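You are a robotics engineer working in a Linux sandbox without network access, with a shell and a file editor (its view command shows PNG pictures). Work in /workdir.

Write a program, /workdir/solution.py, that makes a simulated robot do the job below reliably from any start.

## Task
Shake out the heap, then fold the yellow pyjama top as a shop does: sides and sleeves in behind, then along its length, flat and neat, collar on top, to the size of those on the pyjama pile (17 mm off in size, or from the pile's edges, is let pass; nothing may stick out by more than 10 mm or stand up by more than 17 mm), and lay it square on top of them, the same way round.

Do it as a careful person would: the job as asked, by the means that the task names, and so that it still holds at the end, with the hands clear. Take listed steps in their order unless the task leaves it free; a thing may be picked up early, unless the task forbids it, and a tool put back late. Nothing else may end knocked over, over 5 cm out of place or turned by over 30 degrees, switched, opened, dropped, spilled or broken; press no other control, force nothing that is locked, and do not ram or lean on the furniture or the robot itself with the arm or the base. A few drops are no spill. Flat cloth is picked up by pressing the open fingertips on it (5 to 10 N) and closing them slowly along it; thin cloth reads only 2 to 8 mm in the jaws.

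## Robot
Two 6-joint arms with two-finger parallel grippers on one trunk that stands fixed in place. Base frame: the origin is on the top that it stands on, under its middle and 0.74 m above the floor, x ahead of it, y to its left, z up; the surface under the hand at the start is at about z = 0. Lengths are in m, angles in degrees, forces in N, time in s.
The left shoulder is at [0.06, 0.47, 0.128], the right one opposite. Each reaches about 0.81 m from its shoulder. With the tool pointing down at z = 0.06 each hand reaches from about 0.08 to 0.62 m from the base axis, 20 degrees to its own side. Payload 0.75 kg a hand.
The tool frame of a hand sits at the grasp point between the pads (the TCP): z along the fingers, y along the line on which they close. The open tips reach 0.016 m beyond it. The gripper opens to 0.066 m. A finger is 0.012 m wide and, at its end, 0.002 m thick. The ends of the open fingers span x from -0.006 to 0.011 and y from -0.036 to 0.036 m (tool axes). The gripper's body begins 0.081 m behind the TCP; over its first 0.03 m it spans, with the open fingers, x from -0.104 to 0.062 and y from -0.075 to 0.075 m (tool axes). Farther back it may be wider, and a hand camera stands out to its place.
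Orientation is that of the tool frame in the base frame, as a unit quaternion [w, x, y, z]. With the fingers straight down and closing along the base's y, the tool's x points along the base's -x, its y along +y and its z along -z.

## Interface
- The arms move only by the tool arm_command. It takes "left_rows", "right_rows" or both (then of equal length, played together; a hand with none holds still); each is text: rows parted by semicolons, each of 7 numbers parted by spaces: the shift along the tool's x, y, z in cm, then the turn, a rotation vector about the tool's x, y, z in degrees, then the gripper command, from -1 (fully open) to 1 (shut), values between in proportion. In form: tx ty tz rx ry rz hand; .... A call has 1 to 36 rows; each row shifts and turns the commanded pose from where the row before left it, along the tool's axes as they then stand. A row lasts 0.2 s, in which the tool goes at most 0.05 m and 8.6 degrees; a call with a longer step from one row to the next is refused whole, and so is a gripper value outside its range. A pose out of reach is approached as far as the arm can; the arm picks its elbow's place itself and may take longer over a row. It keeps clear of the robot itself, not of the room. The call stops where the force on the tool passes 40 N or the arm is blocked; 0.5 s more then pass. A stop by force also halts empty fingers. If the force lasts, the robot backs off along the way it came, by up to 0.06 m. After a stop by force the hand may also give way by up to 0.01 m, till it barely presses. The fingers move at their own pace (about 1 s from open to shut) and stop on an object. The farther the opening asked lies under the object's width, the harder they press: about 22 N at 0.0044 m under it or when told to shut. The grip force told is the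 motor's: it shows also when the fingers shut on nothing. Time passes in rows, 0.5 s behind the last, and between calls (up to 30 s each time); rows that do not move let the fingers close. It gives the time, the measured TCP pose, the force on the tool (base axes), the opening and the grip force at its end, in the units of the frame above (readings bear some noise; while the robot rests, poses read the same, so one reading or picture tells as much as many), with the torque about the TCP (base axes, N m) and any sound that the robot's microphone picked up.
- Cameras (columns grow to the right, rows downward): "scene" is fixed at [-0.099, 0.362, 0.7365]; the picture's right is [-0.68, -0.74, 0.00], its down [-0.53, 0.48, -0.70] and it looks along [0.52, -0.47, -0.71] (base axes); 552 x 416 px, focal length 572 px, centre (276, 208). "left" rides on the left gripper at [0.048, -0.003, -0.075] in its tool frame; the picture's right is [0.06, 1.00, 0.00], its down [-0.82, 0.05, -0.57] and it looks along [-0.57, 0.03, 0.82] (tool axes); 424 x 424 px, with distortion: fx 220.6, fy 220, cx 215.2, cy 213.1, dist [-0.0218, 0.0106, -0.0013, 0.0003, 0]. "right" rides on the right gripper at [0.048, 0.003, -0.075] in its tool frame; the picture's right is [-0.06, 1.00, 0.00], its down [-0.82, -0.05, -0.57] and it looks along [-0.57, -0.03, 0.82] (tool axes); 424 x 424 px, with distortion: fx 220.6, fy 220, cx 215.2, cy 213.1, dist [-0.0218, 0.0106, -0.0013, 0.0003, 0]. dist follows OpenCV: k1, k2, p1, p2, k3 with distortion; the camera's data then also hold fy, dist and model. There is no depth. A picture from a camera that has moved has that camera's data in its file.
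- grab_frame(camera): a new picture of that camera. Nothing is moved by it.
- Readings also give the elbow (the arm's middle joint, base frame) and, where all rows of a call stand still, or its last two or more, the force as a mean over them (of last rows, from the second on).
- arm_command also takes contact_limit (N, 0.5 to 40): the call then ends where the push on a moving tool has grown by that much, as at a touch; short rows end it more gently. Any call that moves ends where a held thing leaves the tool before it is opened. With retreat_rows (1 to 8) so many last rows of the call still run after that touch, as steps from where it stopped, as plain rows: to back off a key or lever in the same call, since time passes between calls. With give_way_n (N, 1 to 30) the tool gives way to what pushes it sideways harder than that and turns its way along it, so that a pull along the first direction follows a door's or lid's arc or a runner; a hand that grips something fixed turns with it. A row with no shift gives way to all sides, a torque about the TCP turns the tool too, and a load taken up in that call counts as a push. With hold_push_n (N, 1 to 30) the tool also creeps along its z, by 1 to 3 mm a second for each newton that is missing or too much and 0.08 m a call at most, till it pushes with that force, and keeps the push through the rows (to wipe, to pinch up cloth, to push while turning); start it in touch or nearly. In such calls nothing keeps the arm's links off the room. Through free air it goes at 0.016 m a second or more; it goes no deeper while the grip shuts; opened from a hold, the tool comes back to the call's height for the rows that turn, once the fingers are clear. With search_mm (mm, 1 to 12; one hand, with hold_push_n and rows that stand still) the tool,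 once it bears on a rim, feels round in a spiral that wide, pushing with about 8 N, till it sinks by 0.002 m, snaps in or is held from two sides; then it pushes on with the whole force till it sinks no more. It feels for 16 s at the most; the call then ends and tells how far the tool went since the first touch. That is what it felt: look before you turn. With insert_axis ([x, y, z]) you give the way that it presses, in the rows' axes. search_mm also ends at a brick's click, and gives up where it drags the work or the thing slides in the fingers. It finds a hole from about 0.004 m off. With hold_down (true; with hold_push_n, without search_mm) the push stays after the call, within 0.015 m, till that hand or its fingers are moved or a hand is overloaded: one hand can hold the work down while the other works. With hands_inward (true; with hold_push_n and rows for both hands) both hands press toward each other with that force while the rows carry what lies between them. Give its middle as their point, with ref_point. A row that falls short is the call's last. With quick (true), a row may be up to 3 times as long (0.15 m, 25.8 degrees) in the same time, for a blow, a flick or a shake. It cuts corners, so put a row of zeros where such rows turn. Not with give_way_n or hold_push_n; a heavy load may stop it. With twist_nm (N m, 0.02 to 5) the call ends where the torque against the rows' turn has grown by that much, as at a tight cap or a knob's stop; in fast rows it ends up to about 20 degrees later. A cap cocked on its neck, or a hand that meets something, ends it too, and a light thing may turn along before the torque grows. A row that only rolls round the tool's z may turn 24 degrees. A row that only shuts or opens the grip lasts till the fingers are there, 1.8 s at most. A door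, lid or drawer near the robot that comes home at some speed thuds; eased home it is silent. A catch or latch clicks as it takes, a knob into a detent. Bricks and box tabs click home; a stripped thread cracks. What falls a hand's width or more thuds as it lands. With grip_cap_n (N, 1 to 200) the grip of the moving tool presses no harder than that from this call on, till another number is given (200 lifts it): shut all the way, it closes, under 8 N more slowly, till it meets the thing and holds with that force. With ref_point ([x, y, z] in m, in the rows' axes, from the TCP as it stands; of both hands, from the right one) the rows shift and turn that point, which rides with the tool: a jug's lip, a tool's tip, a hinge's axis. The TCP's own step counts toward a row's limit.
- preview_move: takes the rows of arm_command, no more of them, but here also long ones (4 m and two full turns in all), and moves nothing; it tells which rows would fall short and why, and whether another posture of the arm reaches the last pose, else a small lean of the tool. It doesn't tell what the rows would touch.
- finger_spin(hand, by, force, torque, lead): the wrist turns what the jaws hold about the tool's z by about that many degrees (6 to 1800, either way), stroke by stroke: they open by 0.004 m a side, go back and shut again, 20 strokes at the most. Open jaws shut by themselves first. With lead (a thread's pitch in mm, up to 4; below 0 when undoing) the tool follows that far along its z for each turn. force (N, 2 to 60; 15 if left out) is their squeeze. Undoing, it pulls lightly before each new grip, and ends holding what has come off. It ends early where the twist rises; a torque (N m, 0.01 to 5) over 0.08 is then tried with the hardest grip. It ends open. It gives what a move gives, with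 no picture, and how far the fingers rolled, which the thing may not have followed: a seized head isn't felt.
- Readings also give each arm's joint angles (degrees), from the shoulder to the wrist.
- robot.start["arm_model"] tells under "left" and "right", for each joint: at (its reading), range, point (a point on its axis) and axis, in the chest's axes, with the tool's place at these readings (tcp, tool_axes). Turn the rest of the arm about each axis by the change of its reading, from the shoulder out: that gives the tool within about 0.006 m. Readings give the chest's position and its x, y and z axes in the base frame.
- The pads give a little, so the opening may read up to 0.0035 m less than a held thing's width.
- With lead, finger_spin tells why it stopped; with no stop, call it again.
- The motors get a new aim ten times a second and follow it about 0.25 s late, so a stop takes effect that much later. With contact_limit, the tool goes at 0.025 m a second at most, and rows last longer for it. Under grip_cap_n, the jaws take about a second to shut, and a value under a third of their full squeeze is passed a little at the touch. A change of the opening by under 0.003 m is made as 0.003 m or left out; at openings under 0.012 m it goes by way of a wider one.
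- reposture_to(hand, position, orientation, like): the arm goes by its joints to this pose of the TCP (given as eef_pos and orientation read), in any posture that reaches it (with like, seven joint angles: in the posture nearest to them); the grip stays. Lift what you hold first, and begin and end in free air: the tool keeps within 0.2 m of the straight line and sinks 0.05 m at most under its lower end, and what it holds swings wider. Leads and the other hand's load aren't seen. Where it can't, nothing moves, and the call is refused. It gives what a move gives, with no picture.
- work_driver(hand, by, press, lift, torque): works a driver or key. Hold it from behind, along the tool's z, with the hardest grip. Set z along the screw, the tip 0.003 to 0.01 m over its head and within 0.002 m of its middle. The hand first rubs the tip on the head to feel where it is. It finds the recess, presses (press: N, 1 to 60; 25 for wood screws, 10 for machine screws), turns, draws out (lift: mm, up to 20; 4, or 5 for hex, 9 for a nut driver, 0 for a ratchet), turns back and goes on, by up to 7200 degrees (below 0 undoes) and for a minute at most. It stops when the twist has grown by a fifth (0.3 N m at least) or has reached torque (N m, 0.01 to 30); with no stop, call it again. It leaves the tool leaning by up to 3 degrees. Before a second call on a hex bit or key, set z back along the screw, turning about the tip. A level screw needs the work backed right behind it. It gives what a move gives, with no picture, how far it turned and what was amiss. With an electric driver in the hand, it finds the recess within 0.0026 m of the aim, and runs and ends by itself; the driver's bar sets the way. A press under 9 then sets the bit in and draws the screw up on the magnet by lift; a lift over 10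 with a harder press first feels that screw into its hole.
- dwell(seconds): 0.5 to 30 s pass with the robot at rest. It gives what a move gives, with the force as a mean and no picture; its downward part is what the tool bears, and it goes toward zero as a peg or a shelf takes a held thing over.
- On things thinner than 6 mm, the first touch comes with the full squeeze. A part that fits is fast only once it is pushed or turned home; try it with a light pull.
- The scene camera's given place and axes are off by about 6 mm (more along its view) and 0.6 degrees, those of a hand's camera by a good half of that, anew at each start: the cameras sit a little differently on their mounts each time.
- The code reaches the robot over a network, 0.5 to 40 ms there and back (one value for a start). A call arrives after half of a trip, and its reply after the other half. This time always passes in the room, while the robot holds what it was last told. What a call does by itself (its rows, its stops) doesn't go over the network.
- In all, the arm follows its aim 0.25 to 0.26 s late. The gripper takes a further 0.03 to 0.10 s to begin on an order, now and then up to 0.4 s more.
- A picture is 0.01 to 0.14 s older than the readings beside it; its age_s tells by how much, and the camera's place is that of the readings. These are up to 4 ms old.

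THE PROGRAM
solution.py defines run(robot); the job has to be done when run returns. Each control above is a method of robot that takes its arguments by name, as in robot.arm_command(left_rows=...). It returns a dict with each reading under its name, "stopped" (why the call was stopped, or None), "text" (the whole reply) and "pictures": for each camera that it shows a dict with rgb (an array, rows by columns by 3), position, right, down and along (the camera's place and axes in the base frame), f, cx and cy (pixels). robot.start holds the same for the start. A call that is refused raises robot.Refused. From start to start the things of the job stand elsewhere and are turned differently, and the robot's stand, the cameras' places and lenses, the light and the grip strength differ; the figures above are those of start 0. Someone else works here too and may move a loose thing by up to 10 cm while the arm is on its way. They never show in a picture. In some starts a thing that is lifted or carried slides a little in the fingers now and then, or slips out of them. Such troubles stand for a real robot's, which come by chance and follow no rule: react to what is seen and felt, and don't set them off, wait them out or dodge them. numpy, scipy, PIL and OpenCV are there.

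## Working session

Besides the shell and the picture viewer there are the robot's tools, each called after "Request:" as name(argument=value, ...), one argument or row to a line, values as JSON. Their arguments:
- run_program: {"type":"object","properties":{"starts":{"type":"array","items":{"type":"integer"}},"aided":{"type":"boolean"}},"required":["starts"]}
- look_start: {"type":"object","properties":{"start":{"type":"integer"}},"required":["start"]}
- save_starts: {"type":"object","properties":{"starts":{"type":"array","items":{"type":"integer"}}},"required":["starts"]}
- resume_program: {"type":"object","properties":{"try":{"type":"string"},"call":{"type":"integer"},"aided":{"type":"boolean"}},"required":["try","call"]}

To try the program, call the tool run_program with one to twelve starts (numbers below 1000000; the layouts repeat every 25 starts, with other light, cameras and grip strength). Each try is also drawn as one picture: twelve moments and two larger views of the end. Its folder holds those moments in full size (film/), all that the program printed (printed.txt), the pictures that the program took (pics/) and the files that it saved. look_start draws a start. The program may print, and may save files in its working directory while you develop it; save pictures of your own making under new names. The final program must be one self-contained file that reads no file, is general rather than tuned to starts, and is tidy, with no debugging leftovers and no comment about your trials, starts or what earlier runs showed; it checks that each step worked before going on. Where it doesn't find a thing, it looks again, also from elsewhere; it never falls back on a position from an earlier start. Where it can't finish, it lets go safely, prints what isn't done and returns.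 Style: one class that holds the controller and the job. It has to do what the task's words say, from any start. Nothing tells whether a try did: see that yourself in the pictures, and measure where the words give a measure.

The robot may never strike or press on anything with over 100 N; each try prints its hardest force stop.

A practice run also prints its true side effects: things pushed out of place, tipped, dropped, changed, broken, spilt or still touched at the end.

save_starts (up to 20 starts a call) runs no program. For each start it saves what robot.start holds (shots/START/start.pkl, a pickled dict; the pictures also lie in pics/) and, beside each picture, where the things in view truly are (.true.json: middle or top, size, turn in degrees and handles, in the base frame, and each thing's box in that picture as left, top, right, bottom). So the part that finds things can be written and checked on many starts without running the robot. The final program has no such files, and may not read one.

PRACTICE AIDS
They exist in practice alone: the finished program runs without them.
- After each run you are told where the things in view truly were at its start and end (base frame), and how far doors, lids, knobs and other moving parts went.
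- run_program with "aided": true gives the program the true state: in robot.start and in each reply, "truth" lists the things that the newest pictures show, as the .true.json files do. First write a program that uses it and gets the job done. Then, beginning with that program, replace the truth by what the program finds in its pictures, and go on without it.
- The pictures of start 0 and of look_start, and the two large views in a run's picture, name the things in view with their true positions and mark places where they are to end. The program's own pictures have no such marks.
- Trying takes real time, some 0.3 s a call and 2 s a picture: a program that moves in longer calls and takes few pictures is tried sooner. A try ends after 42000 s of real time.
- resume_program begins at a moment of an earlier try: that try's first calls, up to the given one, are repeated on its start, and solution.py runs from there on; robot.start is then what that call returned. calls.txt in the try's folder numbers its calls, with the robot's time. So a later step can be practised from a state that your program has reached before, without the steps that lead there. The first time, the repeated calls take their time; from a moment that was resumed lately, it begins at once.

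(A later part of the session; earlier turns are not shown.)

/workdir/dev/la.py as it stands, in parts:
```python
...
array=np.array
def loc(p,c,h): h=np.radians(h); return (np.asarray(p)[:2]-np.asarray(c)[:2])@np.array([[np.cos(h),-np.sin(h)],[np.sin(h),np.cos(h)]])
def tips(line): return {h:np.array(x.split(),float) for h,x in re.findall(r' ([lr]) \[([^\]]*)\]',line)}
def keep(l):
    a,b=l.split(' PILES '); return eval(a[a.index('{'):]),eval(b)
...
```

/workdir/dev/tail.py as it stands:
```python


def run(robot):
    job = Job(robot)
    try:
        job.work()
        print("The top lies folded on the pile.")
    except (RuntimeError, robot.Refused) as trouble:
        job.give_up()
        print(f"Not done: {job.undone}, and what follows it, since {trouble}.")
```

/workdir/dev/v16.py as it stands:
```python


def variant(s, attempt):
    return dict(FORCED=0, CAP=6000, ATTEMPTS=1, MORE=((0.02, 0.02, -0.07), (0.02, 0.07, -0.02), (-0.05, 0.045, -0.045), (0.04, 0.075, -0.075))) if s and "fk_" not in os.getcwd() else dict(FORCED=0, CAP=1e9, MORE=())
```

```bash
cd /workdir/dev; cat > rl.py <<'E'
"""rl.py runs: release drag"""
exec(open('la.py').read().split("R=[]")[0])
R=[]
for run in sys.argv[1].split(','):
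  for dd in sorted(glob.glob(f'/workdir/runs/{run}_start*'),key=lambda d:int(d.split('start')[1])):
    L=open(dd+'/log.txt').read().split('\n')
    for i,l in enumerate(L):
        if 'PINCH lay_on_pile right' not in l: continue
        g=[j for j in range(i,min(i+8,len(L))) if 'g_lay_o' in L[j]]
        laid=[x for x in L[i:i+90] if 'KEEP' in x and ' laid ' in x][:2]
        if len(g)<3 or not laid: continue
        P=eval([x for x in L[:i] if 'FIND_PILE' in x][-1].split('FIND_PILE ')[1]); u=lambda p:loc(p,P['middle'],P['heading'])
        a=tips(L[g[2]-1]); F=[float(x.split(',')[2]) for x in re.findall(r'F\[([^\]]*)\]',L[g[2]-1])]; G=[float(x) for x in re.findall(r' g([0-9.]+)',L[g[2]-1])]
        d=u(keep(laid[0])[0]['centre'])-u(keep(L[g[2]])[0]['centre'])
        R.append((round(1000*(a['l'][2]-.042)),round(1000*(a['r'][2]-.042)),*F,*np.round(1000*np.array(G),1),*np.round(1000*d),round(1000*(keep(laid[0])[0]['top_z']-.042)),run+'_'+dd.split('start')[1]))
for r in sorted(R): print('zl %2d zr %2d  Fl %4.1f Fr %4.1f  g %.1f %.1f  ahead %3d aside %3d  peak %d %s'%r)
E
python3 rl.py 032,033,034; for d in ../runs/034_start*; do grep -B5 AFTER $d/log.txt | grep -A1 OVERHANGS | tail -2 | sed 's/.*OVERHANGS//' | paste -sd' '; done
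```

```text
zl 11 zr 22  Fl  8.5 Fr  3.2  g 7.0 7.4  ahead  18 aside  19  peak 44 034_226
zl 13 zr 19  Fl -0.9 Fr  1.9  g 1.7 7.7  ahead  -1 aside  12  peak 78 032_199
zl 13 zr 20  Fl  3.9 Fr  1.7  g 6.3 5.5  ahead   6 aside   3  peak 43 032_175
zl 14 zr 20  Fl  1.1 Fr  2.0  g 3.1 6.5  ahead   7 aside   7  peak 63 034_239
zl 14 zr 21  Fl -0.1 Fr  1.9  g 7.1 6.8  ahead   9 aside   2  peak 40 033_205
zl 15 zr 17  Fl  2.3 Fr  1.0  g 6.2 4.6  ahead   3 aside   0  peak 58 032_181
zl 15 zr 17  Fl  2.3 Fr  1.5  g 6.7 6.5  ahead   6 aside   1  peak 51 033_213
zl 15 zr 19  Fl  1.6 Fr  0.7  g 5.2 6.7  ahead   2 aside   2  peak 40 033_222
zl 15 zr 21  Fl -0.1 Fr  1.5  g 7.6 6.1  ahead   6 aside   1  peak 51 034_249
zl 15 zr 21  Fl  2.3 Fr  1.6  g 6.5 4.9  ahead   5 aside   2  peak 39 032_189
zl 16 zr 16  Fl  0.7 Fr  1.4  g 5.6 6.4  ahead   5 aside   3  peak 45 033_204
zl 16 zr 17  Fl  0.4 Fr  2.2  g 6.5 7.6  ahead   8 aside   3  peak 41 034_244
zl 16 zr 18  Fl  2.3 Fr  0.5  g 6.3 6.0  ahead   3 aside   1  peak 50 032_185
zl 16 zr 19  Fl -0.1 Fr  1.3  g 7.1 6.8  ahead   4 aside   1  peak 60 032_199
zl 16 zr 19  Fl  0.9 Fr  1.2  g 7.0 6.6  ahead   5 aside   2  peak 40 033_209
zl 16 zr 20  Fl -0.6 Fr  2.5  g 6.5 7.2  ahead   9 aside   5  peak 54 034_242
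zl 16 zr 21  Fl  1.2 Fr  3.0  g 5.0 7.7  ahead   5 aside   4  peak 59 034_225
zl 16 zr 22  Fl  0.9 Fr  1.8  g 4.9 6.7  ahead  10 aside   1  peak 39 032_175
zl 16 zr 23  Fl -0.3 Fr  0.7  g 7.6 6.1  ahead   6 aside   3  peak 49 033_202
zl 17 zr 16  Fl  2.2 Fr -0.1  g 7.8 7.4  ahead   5 aside   2  peak 43 033_218
zl 17 zr 17  Fl  0.8 Fr -0.1  g 6.5 6.1  ahead   3 aside   3  peak 44 032_194
zl 17 zr 20  Fl  2.4 Fr  2.1  g 6.1 6.8  ahead   4 aside   2  peak 54 033_215
zl 17 zr 21  Fl  0.9 Fr  1.4  g 6.6 3.2  ahead   6 aside  10  peak 52 034_235
zl 17 zr 22  Fl  0.8 Fr  1.1  g 6.8 7.3  ahead   6 aside   2  peak 45 033_208
zl 17 zr 25  Fl  2.5 Fr  2.6  g 7.0 5.2  ahead   5 aside   2  peak 69 034_228
zl 18 zr 16  Fl  0.9 Fr  1.8  g 5.3 7.4  ahead   9 aside   1  peak 42 032_195
zl 18 zr 17  Fl  1.6 Fr  1.6  g 3.0 4.6  ahead  -4 aside   3  peak 58 032_194
zl 18 zr 17  Fl  2.2 Fr  1.9  g 8.0 6.7  ahead  13 aside   8  peak 45 033_211
zl 18 zr 18  Fl  3.7 Fr  2.4  g 6.8 6.8  ahead   6 aside   0  peak 56 032_191
zl 18 zr 19  Fl  0.6 Fr  1.0  g 7.8 6.6  ahead  15 aside   9  peak 46 034_237
zl 18 zr 21  Fl  1.7 Fr  2.8  g 7.3 7.3  ahead   8 aside   1  peak 47 032_176
zl 18 zr 21  Fl  2.7 Fr  2.8  g 6.5 7.0  ahead   5 aside   1  peak 48 034_234
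zl 18 zr 22  Fl  1.1 Fr  1.7  g 5.8 6.5  ahead   3 aside   2  peak 69 033_221
zl 19 zr 23  Fl  1.4 Fr  2.9  g 6.5 8.3  ahead  11 aside   5  peak 81 032_178
zl 20 zr 18  Fl  2.9 Fr  1.0  g 6.5 4.7  ahead  11 aside  12  peak 49 034_231
zl 20 zr 19  Fl  2.5 Fr  1.3  g 7.6 4.6  ahead   6 aside   4  peak 62 034_232
zl 20 zr 21  Fl  3.2 Fr  4.6  g 2.9 6.8  ahead  11 aside  12  peak 73 032_182
zl 21 zr 23  Fl  3.0 Fr  2.1  g 6.7 7.0  ahead  10 aside   7  peak 55 032_176
zl 23 zr 18  Fl  4.8 Fr  3.8  g 8.0 6.4  ahead  16 aside  14  peak 50 032_187
zl 24 zr 23  Fl  7.6 Fr  4.2  g 6.5 6.8  ahead  11 aside   2  peak 48 032_182
 [[-0.0023 -0.0049]  [-0.0067  0.0034]]

 [[ 0.0046 -0.009 ]  [ 0.001  -0.0005]]

 [[-0.0042  0.0063]  [-0.0101  0.0101]]
 [[ 0.0048 -0.002 ]  [ 0.0059 -0.0108]]

 [[ 0.0054 -0.0071]  [ 0.0081  0.0029]]
 [[ 0.0004 -0.01  ]  [ 0.0094 -0.0047]]
 [[ 0.0021 -0.0025]  [-0.0102  0.0149]]
 [[0.0055 0.0079]  [0.0019 0.0103]]
 [[ 0.0094 -0.0046]  [ 0.0048 -0.0022]]
```

```bash
cd /workdir/dev; python3 pr.py 034 | cut -c1-140; cat > fs.py <<'E'
"""fs.py runs: the top against the slab before and after the slide home"""
exec(open('la.py').read().split("R=[]")[0])
for run in sys.argv[1].split(','):
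  for dd in sorted(glob.glob(f'/workdir/runs/{run}_start*'),key=lambda d:int(d.split('start')[1])):
    L=open(dd+'/log.txt').read().split('\n')
    a=[x for x in L if 'KEEP' in x and ' laid ' in x]; b=[x for x in L if 'KEEP' in x and ' final ' in x]
    if not a or not b: continue
    o=[]
    for x in (a[-1],b[-1]):
        t,p=keep(x); c,h=p[True]; C=np.array([loc(q,c,h+90) for q in t['corners']])
        o.append('mid %s z %d slabs %s %d'%((1000*loc(t['centre'],c,h+90)).round(),round(1000*(t['top_z']-.042)),(1000*loc(p[False][0],c,h+90)).round(),p[False][1]-h))
    print(run,dd.split('start')[1],len(b),*o,(1000*C).round().astype(int).tolist(),sep=' | ')
E
python3 fs.py 033,034
```

```text
034 225 dist  91 loc [-125.  185.] pile [ 0.35 -0.16] 15 packy 0.053 Fz 8.6 z 0.017 turn [-1.0, -1.0] shift [7, 6]
034 226 dist  71 loc [-70. 166.] pile [ 0.28 -0.18] 2 packy 0.063 Fz 8.3 z 0.020 turn [0.0, -3.0] shift [0, 10]
034 228 dist 110 loc [ 75. 205.] pile [ 0.21 -0.25] 23 packy 0.051 Fz 1.6 z 0.015 turn [0.0, 0.0] shift [0, 1]
034 231 dist  83 loc [-84. 178.] pile [ 0.34 -0.18] 18 packy 0.042 Fz 2.1 z 0.017 turn [0.0, 0.0] shift [0, 1]
034 232 dist 112 loc [-14. 207.] pile [ 0.29 -0.21] 21 packy 0.061 Fz 1.6 z 0.018 turn [-1.0, -1.0] shift [2, 2]
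034 234 dist  65 loc [-74. 160.] pile [ 0.28 -0.18] 4 packy 0.048 Fz 6.3 z 0.021 turn [-7.0, -7.0] shift [9, 9]
034 235 dist  82 loc [-89. 177.] pile [ 0.34 -0.18] 18 packy 0.048 Fz 1.7 z 0.017 turn [0.0, 0.0] shift [0, 1]
034 237 dist  82 loc [-92. 177.] pile [ 0.35 -0.18] 18 packy 0.046 Fz 2.4 z 0.017 turn [0.0, 0.0] shift [0, 1]
034 239 dist  67 loc [-45. 162.] pile [ 0.25 -0.2 ] 1 packy 0.048 Fz 6.4 z 0.020 turn [0.0, 1.0] shift [0, 0]
034 242 dist  70 loc [-83. 165.] pile [ 0.3  -0.18] 4 packy 0.047 Fz 0.7 z 0.018 turn [0.0, 0.0] shift [6, 6]
034 244 dist 114 loc [-133.  207.] pile [ 0.41 -0.16] 26 packy 0.047 Fz 2.3 z 0.017 turn [0.0, 0.0] shift [0, 0]
034 249 dist  85 loc [-75. 180.] pile [ 0.34 -0.18] 21 packy 0.034 Fz 1.7 z 0.017 turn [0.0, 0.0] shift [0, 0]
033 | 202 | 1 | mid [-27.   4.] z 40 slabs [9. 1.] 0 | mid [-25.   3.] z 40 slabs [13.  5.] -1 | [[-125, 83], [-112, -81], [90, -65], [93, 76]]
033 | 204 | 1 | mid [-13.  12.] z 37 slabs [ 8. -0.] -1 | mid [-13.  12.] z 37 slabs [6. 8.] -2 | [[-106, -68], [97, -59], [98, 95], [-109, 96]]
033 | 208 | 1 | mid [-7. -1.] z 33 slabs [11.  1.] 0 | mid [-7. -2.] z 33 slabs [13. -2.] 0 | [[-99, -90], [94, -68], [99, 77], [-100, 84]]
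033 | 211 | 1 | mid [-16.   7.] z 33 slabs [11.  2.] 0 | mid [-16.   6.] z 33 slabs [12.  3.] 0 | [[-119, 82], [-98, -84], [98, -54], [74, 92]]
033 | 213 | 1 | mid [-8.  3.] z 34 slabs [6. 1.] 1 | mid [-8.  3.] z 34 slabs [8. 1.] 0 | [[-97, 85], [-106, -78], [97, -71], [98, 73]]
033 | 215 | 1 | mid [-9. -5.] z 41 slabs [11.  3.] 0 | mid [-9. -5.] z 39 slabs [10.  0.] -1 | [[-100, -94], [95, -66], [74, 78], [-114, 70]]
033 | 218 | 1 | mid [-14.  14.] z 39 slabs [ 9. -0.] 0 | mid [-13.  14.] z 39 slabs [12.  1.] -1 | [[-103, -70], [94, -66], [85, 84], [-101, 107]]
033 | 221 | 1 | mid [-16.   6.] z 34 slabs [6. 1.] 0 | mid [-16.   6.] z 33 slabs [8. 0.] 0 | [[-105, 98], [-117, -78], [92, -57], [98, 72]]
033 | 222 | 1 | mid [-15.   1.] z 35 slabs [13. -4.] 0 | mid [-16.   1.] z 36 slabs [13. -5.] 1 | [[-109, -84], [89, -71], [84, 88], [-108, 82]]
034 | 225 | 2 | mid [-12.  -8.] z 28 slabs [12.  7.] 0 | mid [-13.  -8.] z 28 slabs [13.  6.] 0 | [[-105, 71], [-107, -95], [92, -76], [94, 69]]
034 | 228 | 1 | mid [-7. -1.] z 31 slabs [9. 1.] 0 | mid [-6. -1.] z 31 slabs [9. 0.] 0 | [[-93, 88], [-105, -72], [89, -76], [109, 70]]
034 | 232 | 2 | mid [-21. -10.] z 32 slabs [10.  3.] 1 | mid [-20.  -9.] z 32 slabs [ 9. -0.] 0 | [[-122, 65], [-112, -97], [99, -61], [88, 75]]
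034 | 234 | 1 | mid [-11.   5.] z 27 slabs [ 6. 11.] 6 | mid [-11.   4.] z 27 slabs [6. 1.] 5 | [[-107, -81], [118, -43], [93, 89], [-110, 84]]
034 | 237 | 1 | mid [-5.  8.] z 32 slabs [13.  4.] 0 | mid [-6.  8.] z 32 slabs [11.  1.] 0 | [[-89, -88], [110, -42], [91, 95], [-107, 74]]
034 | 239 | 1 | mid [-9.  1.] z 32 slabs [12.  1.] -1 | mid [-9.  1.] z 32 slabs [11.  3.] 0 | [[-105, 81], [-101, -84], [94, -63], [64, 100]]
034 | 242 | 2 | mid [-10. -14.] z 31 slabs [13.  5.] 0 | mid [-10. -14.] z 33 slabs [13. -6.] 0 | [[-100, -104], [96, -80], [100, 70], [-108, 68]]
034 | 244 | 1 | mid [-18.  -1.] z 30 slabs [ 9. -1.] -1 | mid [-18.  -1.] z 30 slabs [10.  2.] 0 | [[-103, -97], [96, -76], [88, 89], [-123, 77]]
034 | 249 | 1 | mid [-5. -2.] z 32 slabs [10.  2.] 0 | mid [-5. -3.] z 32 slabs [13.  7.] 0 | [[-93, 82], [-106, -82], [94, -72], [110, 67]]
```

```bash
cd /workdir/runs; for s in 034_start234 034_start242 034_start225; do echo == $s; grep -A48 "WAY_INTO" $s/log.txt | grep -v "SQUARE_END\|BARED\|STRAIGHT" | sed -e "s/{'centre.*PILES/PILES/" -e "s/{'hold_push_n[^}]*}/PUSH/" | cut -c1-190 | sed -n '11,32p'; done
```

```text
== 034_start234
[443.6 1806 #358] KEEP 15 pile PILES {True: ([0.284, -0.171, 0.031], -85.0), False: ([0.296, -0.164, 0.01], -85.0)}
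[443.6 1806 #358] FIND_PILE {'middle': array([ 0.285, -0.177,  0.   ]), 'heading': 4.428, 'width': 0.187, 'fit': 0.98, 'length': 0.228}
[446.1 1807 #359]    8  l [0.176 0.165 0.17 ] e[ 3.  1. -7.] F[2.3, -3.8, 1.2] g0.066 r [ 0.175 -0.076  0.166] e[  3.   0. -11.] F[1.4, 3.7, 0.5] g0.066 
[449.2 1810 #363]    6  l [0.17  0.314 0.276] e[ 3.  1. -2.] F[1.6, -1.3, 1.8] g0.066 r [ 0.217 -0.072  0.166] e[  0.   0. -13.] F[1.6, 4.2, 2.0] g0.066 
[452.1 1812 #367]    6  l [0.26  0.167 0.175] e[-2.  5. -4.] F[-1.2, 1.7, -0.4] g0.066 r [ 0.26  -0.076  0.172] e[-2. -2. -7.] F[-2.3, -4.1, -2.2] g0.066 
[453.2 1814 #370] KEEP 16 pack PILES {True: ([0.284, -0.171, 0.031], -85.0), False: ([0.296, -0.164, 0.01], -85.0)}
[453.2 1814 #370] SEE_PACK {'middle': array([0.374, 0.048, 0.   ]), 'heading': -179.042, 'width': 0.173, 'fit': 0.991, 'length': 0.246, 'hem': 0.18, 'hem_width': 0.156}
[456.9 1816 #371]    14  l [0.201 0.122 0.135] e[-1.  3. -2.] F[-0.5, 1.5, 0.8] g0.066 r [ 0.201 -0.026  0.136] e[ 0. -1. -1.] F[1.0, -0.1, 2.4] g0.066 
[458.3 1818 #374]    3  l [0.202 0.119 0.043] e[1. 1. 1.] F[0.5, -0.6, 2.2] g0.066 r [ 0.2   -0.025  0.042] e[-1.  0. -0.] F[-0.2, 0.6, 1.7] g0.066 
[459.4 1823 #375]    3  l [0.202 0.121 0.018] e[0. 2. 1.] F[0.6, -0.3, 2.7] g0.066 
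[463.4 1875 #376]    16 PUSH l [0.223 0.098 0.007] e[1. 1. 2.] F[-3.2, 2.3, 8.7] g0.007 
[463.4 1875 #376] PINCH lay_on_pile left 0.007
[464.5 1894 #377]    3  r [ 0.199 -0.023  0.021] e[-2.  2.  4.] F[-0.4, 1.4, 6.3] g0.0658 
[468.2 1968 #378]    16 PUSH r [ 0.221 -0.006  0.01 ] e[-3.  0.  4.] F[-3.9, -5.3, 9.8] g0.0075 
[468.2 1968 #378] PINCH lay_on_pile right 0.0075
[470.9 2013 #379]    11  l [0.323 0.106 0.23 ] e[-3.  1. -5.] F[-2.3, 2.4, -1.2] g0.0065 r [ 0.33  -0.013  0.225] e[-1.  1. -9.] F[-3.5, -5.8, -4.5] g0.007 
[470.9 2015 #382] KEEP 17 g_lay_o PILES {True: ([0.292, -0.175, 0.031], -92.0), False: ([0.298, -0.165, 0.01], -86.0)}
[474.3 2061 #383]    14  l [ 0.133 -0.131  0.216] e[ 2.  3. -8.] F[0.2, 2.8, -1.9] g0.0065 r [ 0.142 -0.252  0.22 ] e[-1.  0. -4.] F[1.0, 3.6, 1.9] g0.007 
[474.3 2063 #386] KEEP 18 g_lay_o PILES {True: ([0.292, -0.175, 0.031], -92.0), False: ([0.298, -0.165, 0.01], -86.0)}
[477.5 2126 #387]    13  l [ 0.291 -0.119  0.06 ] e[-4.  2. -1.] F[-0.8, -0.5, 2.7] g0.0065 r [ 0.305 -0.241  0.063] e[-4. -1.  1.] F[-0.5, 2.1, 2.8] g0.007 
[477.5 2129 #390] KEEP 19 g_lay_o PILES {True: ([0.292, -0.175, 0.031], -92.0), False: ([0.298, -0.165, 0.01], -86.0)}
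[484.3 2246 #391]    7  l [ 0.326 -0.094  0.15 ] e[ -0.   1. -31.] F[0.8, -0.8, -1.1] g0.0325 r [ 0.343 -0.259  0.166] e[ -1.  -2. -16.] F[1.1, -0.6, -2.4] g0.032 
== 034_start242
[468.4 1818 #388] KEEP 16 pile PILES {True: ([0.312, -0.184, 0.031], -87.0), False: ([0.325, -0.179, 0.01], -87.0)}
[468.4 1819 #388] FIND_PILE {'middle': array([ 0.3  , -0.181,  0.   ]), 'heading': 3.827, 'width': 0.186, 'fit': 0.976, 'length': 0.225}
[470.4 1820 #389]    6  l [0.162 0.322 0.28 ] e[ 3. -1. -2.] F[1.5, 1.2, 2.3] g0.0657 r [ 0.163 -0.073  0.165] e[  3.   3. -13.] F[1.8, 5.0, 0.9] g0.0657 
[472.5 1822 #393]    3  l [0.165 0.314 0.275] e[ 0.  0. -3.] F[1.3, -1.3, 2.2] g0.0657 r [ 0.206 -0.07   0.165] e[  1.   2. -14.] F[1.9, 4.0, 0.7] g0.0657 
[475.5 1824 #397]    6  l [0.248 0.168 0.176] e[-1.  5. -3.] F[-1.4, 2.7, -1.5] g0.0657 r [ 0.245 -0.077  0.173] e[-5. -3. -6.] F[-2.9, -4.1, -1.8] g0.0657 
[476.5 1826 #400] KEEP 17 pack PILES {True: ([0.312, -0.184, 0.031], -87.0), False: ([0.325, -0.179, 0.01], -87.0)}
[476.5 1826 #400] SEE_PACK {'middle': array([0.378, 0.047, 0.   ]), 'heading': 179.588, 'width': 0.171, 'fit': 0.95, 'length': 0.249, 'hem': 0.176, 'hem_width': 0.156}
[480.4 1829 #401]    15  l [0.213 0.129 0.133] e[-0.  3. -4.] F[-1.1, 2.6, -1.4] g0.0657 r [ 0.208 -0.023  0.137] e[ 1. -1.  0.] F[0.4, 0.8, 1.6] g0.0657 
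[481.7 1830 #404]    3  l [0.214 0.126 0.043] e[1. 1. 1.] F[-0.4, -1.3, 1.3] g0.0657 r [ 0.206 -0.023  0.043] e[-1. -2.  1.] F[0.2, -0.3, 1.7] g0.0657 
[482.8 1836 #405]    3  l [0.214 0.125 0.017] e[1. 0. 0.] F[-0.5, -0.7, 2.7] g0.0657 
[491.3 1965 #406]    16 PUSH l [0.232 0.1   0.007] e[ 1. -1.  2.] F[-3.2, 3.3, 10.2] g0.0072 
[491.3 1965 #406] PINCH lay_on_pile left 0.0072
[492.4 1984 #407]    3  r [ 0.206 -0.022  0.018] e[-1.  0.  1.] F[0.7, 0.6, 0.7] g0.0657 
[496.2 2054 #408]    16 PUSH r [ 0.228 -0.003  0.008] e[-2.  0.  3.] F[-4.0, -4.8, 9.8] g0.008 
[496.2 2054 #408] PINCH lay_on_pile right 0.008
[499.0 2104 #409]    11  l [0.331 0.104 0.225] e[-1. -0. -5.] F[-3.0, 2.5, -3.1] g0.0065 r [ 0.332 -0.011  0.225] e[-3.  3. -5.] F[-3.9, -6.8, -5.5] g0.0072 
[499.0 2105 #412] KEEP 18 g_lay_o PILES {True: ([0.312, -0.184, 0.031], -87.0), False: ([0.325, -0.179, 0.01], -87.0)}
[502.2 2154 #413]    13  l [ 0.155 -0.136  0.213] e[ 3. -1. -7.] F[0.8, -1.1, 2.0] g0.0065 r [ 0.164 -0.253  0.216] e[ 1.  2. -4.] F[2.7, 3.2, 1.2] g0.0072 
[502.2 2157 #416] KEEP 19 g_lay_o PILES {True: ([0.312, -0.184, 0.031], -87.0), False: ([0.325, -0.179, 0.01], -87.0)}
[505.0 2214 #417]    11  l [ 0.309 -0.129  0.058] e[-4. -3. -4.] F[-1.2, 1.8, -0.6] g0.0065 r [ 0.323 -0.242  0.062] e[-1.  1.  0.] F[-0.7, 0.6, 2.5] g0.0072 
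[505.0 2217 #420] KEEP 20 g_lay_o PILES {True: ([0.312, -0.184, 0.031], -87.0), False: ([0.325, -0.179, 0.01], -87.0)}
[507.4 2259 #421]    7  l [ 0.341 -0.101  0.15 ] e[ -0.  -4. -32.] F[0.0, 0.3, -1.9] g0.0315 r [ 0.359 -0.259  0.163] e[ -2.   1. -19.] F[-0.3, 0.7, -3.0] g0.0319 
== 034_start225
[473.9 1878 #399] KEEP 17 pile PILES {True: ([0.349, -0.16, 0.031], -76.0), False: ([0.36, -0.15, 0.01], -76.0)}
[473.9 1878 #399] FIND_PILE {'middle': array([ 0.352, -0.161,  0.   ]), 'heading': 15.168, 'width': 0.185, 'fit': 0.977, 'length': 0.227}
[476.0 1879 #400]    6  l [0.162 0.333 0.286] e[ 2.  2. -1.] F[1.6, 0.4, 3.1] g0.0657 r [ 0.167 -0.065  0.163] e[  0.  -1. -14.] F[1.4, 4.6, 1.8] g0.0657 
[478.2 1881 #404]    3  l [0.167 0.316 0.277] e[ 1.  2. -1.] F[1.7, 0.9, 3.2] g0.0657 r [ 0.21  -0.06   0.164] e[ -1.   1. -15.] F[2.2, 3.5, 1.2] g0.0657 
[480.9 1884 #408]    6  l [0.257 0.176 0.181] e[0. 2. 2.] F[0.9, -0.8, 1.2] g0.0657 r [ 0.253 -0.065  0.173] e[-3. -3. -5.] F[-2.1, -3.9, -1.6] g0.0657 
[481.9 1885 #411] KEEP 18 pack PILES {True: ([0.349, -0.16, 0.031], -76.0), False: ([0.36, -0.15, 0.01], -76.0)}
[481.9 1885 #411] SEE_PACK {'middle': array([0.365, 0.053, 0.   ]), 'heading': 177.468, 'width': 0.179, 'fit': 0.921, 'length': 0.236, 'hem': 0.188, 'hem_width': 0.156}
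[485.6 1888 #412]    14  l [0.191 0.141 0.137] e[2. 2. 0.] F[0.4, -0.1, 1.7] g0.0657 r [ 0.185 -0.018  0.132] e[ 1. -4. -4.] F[-1.2, -3.7, -0.3] g0.0657 
[486.9 1889 #415]    3  l [0.189 0.141 0.042] e[-0.  2.  0.] F[0.2, -0.5, 2.0] g0.0657 r [ 0.184 -0.015  0.042] e[-0. -1. -0.] F[-0.5, 0.7, 0.9] g0.0657 
[488.0 1894 #416]    3  l [0.19  0.14  0.017] e[1. 0. 0.] F[0.9, -0.7, 2.3] g0.0657 
[496.5 2012 #417]    16 PUSH l [0.206 0.117 0.007] e[-2.  1.  2.] F[-2.9, 3.4, 8.9] g0.0084 
[496.5 2012 #417] PINCH lay_on_pile left 0.0084
[497.6 2032 #418]    3  r [ 0.183 -0.015  0.017] e[-1. -1.  0.] F[-0.4, -2.4, 8.6] g0.066 
[506.2 2205 #419]    16 PUSH r [0.201 0.009 0.01 ] e[-2.  1.  5.] F[-1.0, -3.9, 8.9] g0.0081 
[506.2 2205 #419] PINCH lay_on_pile right 0.0081
[509.1 2258 #420]    12  l [0.318 0.117 0.239] e[-1. -1. -4.] F[-3.5, 2.7, -2.9] g0.0047 r [ 0.311 -0.005  0.237] e[-3.  1. -7.] F[-4.4, -6.6, -5.1] g0.0077 
[509.1 2260 #423] KEEP 19 g_lay_o PILES {True: ([0.349, -0.16, 0.031], -76.0), False: ([0.36, -0.15, 0.01], -76.0)}
[512.3 2304 #424]    13  l [ 0.184 -0.144  0.227] e[ 1. -0. -6.] F[-0.9, 5.4, -2.8] g0.0047 r [ 0.216 -0.258  0.229] e[-0.  5. -4.] F[0.8, 3.4, 1.0] g0.0077 
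[512.3 2306 #427] KEEP 20 g_lay_o PILES {True: ([0.349, -0.16, 0.031], -76.0), False: ([0.36, -0.15, 0.01], -76.0)}
[515.5 2359 #428]    13  l [ 0.348 -0.098  0.058] e[-3.  1. -4.] F[-4.7, 6.3, 1.2] g0.005 r [ 0.383 -0.218  0.063] e[-1. -1.  1.] F[0.3, 0.3, 3.0] g0.0077 
[515.5 2361 #431] KEEP 21 g_lay_o PILES {True: ([0.349, -0.16, 0.031], -76.0), False: ([0.36, -0.15, 0.01], -76.0)}
[518.5 2411 #432]    7  l [ 0.376 -0.067  0.151] e[  0.  -1. -30.] F[-0.2, 0.1, -2.2] g0.0319 r [ 0.419 -0.234  0.164] e[ -2.   0. -18.] F[1.2, 0.2, -3.2] g0.0316 
```

```bash
cd /workdir/dev; ls; cat mk fk; wc -l core_*.py job.py tail.py devrun.py v16.py
```

```text
at.py
ba.py
ba2.py
ba3.py
bh.py
cc.py
ce.py
ce2.py
core_arm.py
core_arm_v3.py
core_cam.py
core_head.py
core_plan.py
core_see.py
ct.py
devrun.py
dr.py
dw.py
e1.py
e2.py
e3.py
e4.py
e5.py
fake.py
fake2.py
fg.py
fk
fl.py
fs.py
gp.py
gv.py
hm.py
hz.py
job.py
job_cloth.py
job_cloth_v5.py
job_pile.py
la.py
lays.py
lf.py
lib0.py
ll.py
mk
mv.py
old
pf.py
ph.py
piles.json
pk.py
pn
pr.py
push.py
pv.py
queue.json
rec.py
rec2.py
rl.py
rw.py
sf.py
sq.py
st.py
stg.py
sv.py
tail.py
tl.py
tri.py
v0.py
v1.py
v10.py
v11.py
v12.py
v13.py
v14.py
v15.py
v16.py
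v2.py
v3.py
v4.py
v5.py
v6.py
v7.py
v8.py
v9.py
vw.py
ww.py
x1.py
x2.py
x3.py
xp.py
xp2.py
zz.py
#!/bin/bash
cd /workdir/dev; cat core_head.py core_cam.py core_see.py core_plan.py job.py "$@" > ../solution.py
#!/bin/bash
cd /workdir; python3 dev/fake2.py 0 1 2 3 4 5 6 7 8 9 10 11 12 > /tmp/a.txt 2>&1 & python3 dev/fake2.py 13 14 15 16 17 18 19 20 21 22 23 24 > /tmp/b.txt 2>&1; wait
cat /tmp/a.txt /tmp/b.txt | cut -c1-130 | uniq -w 25 | grep -v "Against the pile\|pretend\|^done\| real \|slipped or caught\.$" | paste -sd' ' | sed 's/releases [0-9]*/\n/g' | grep -n -v "^ *sim time [0-9]* $"
   221 core_arm.py
   220 core_arm_v3.py
    90 core_cam.py
   290 core_head.py
   108 core_plan.py
   273 core_see.py
   784 job.py
    10 tail.py
   131 devrun.py
     4 v16.py
  2131 total
```

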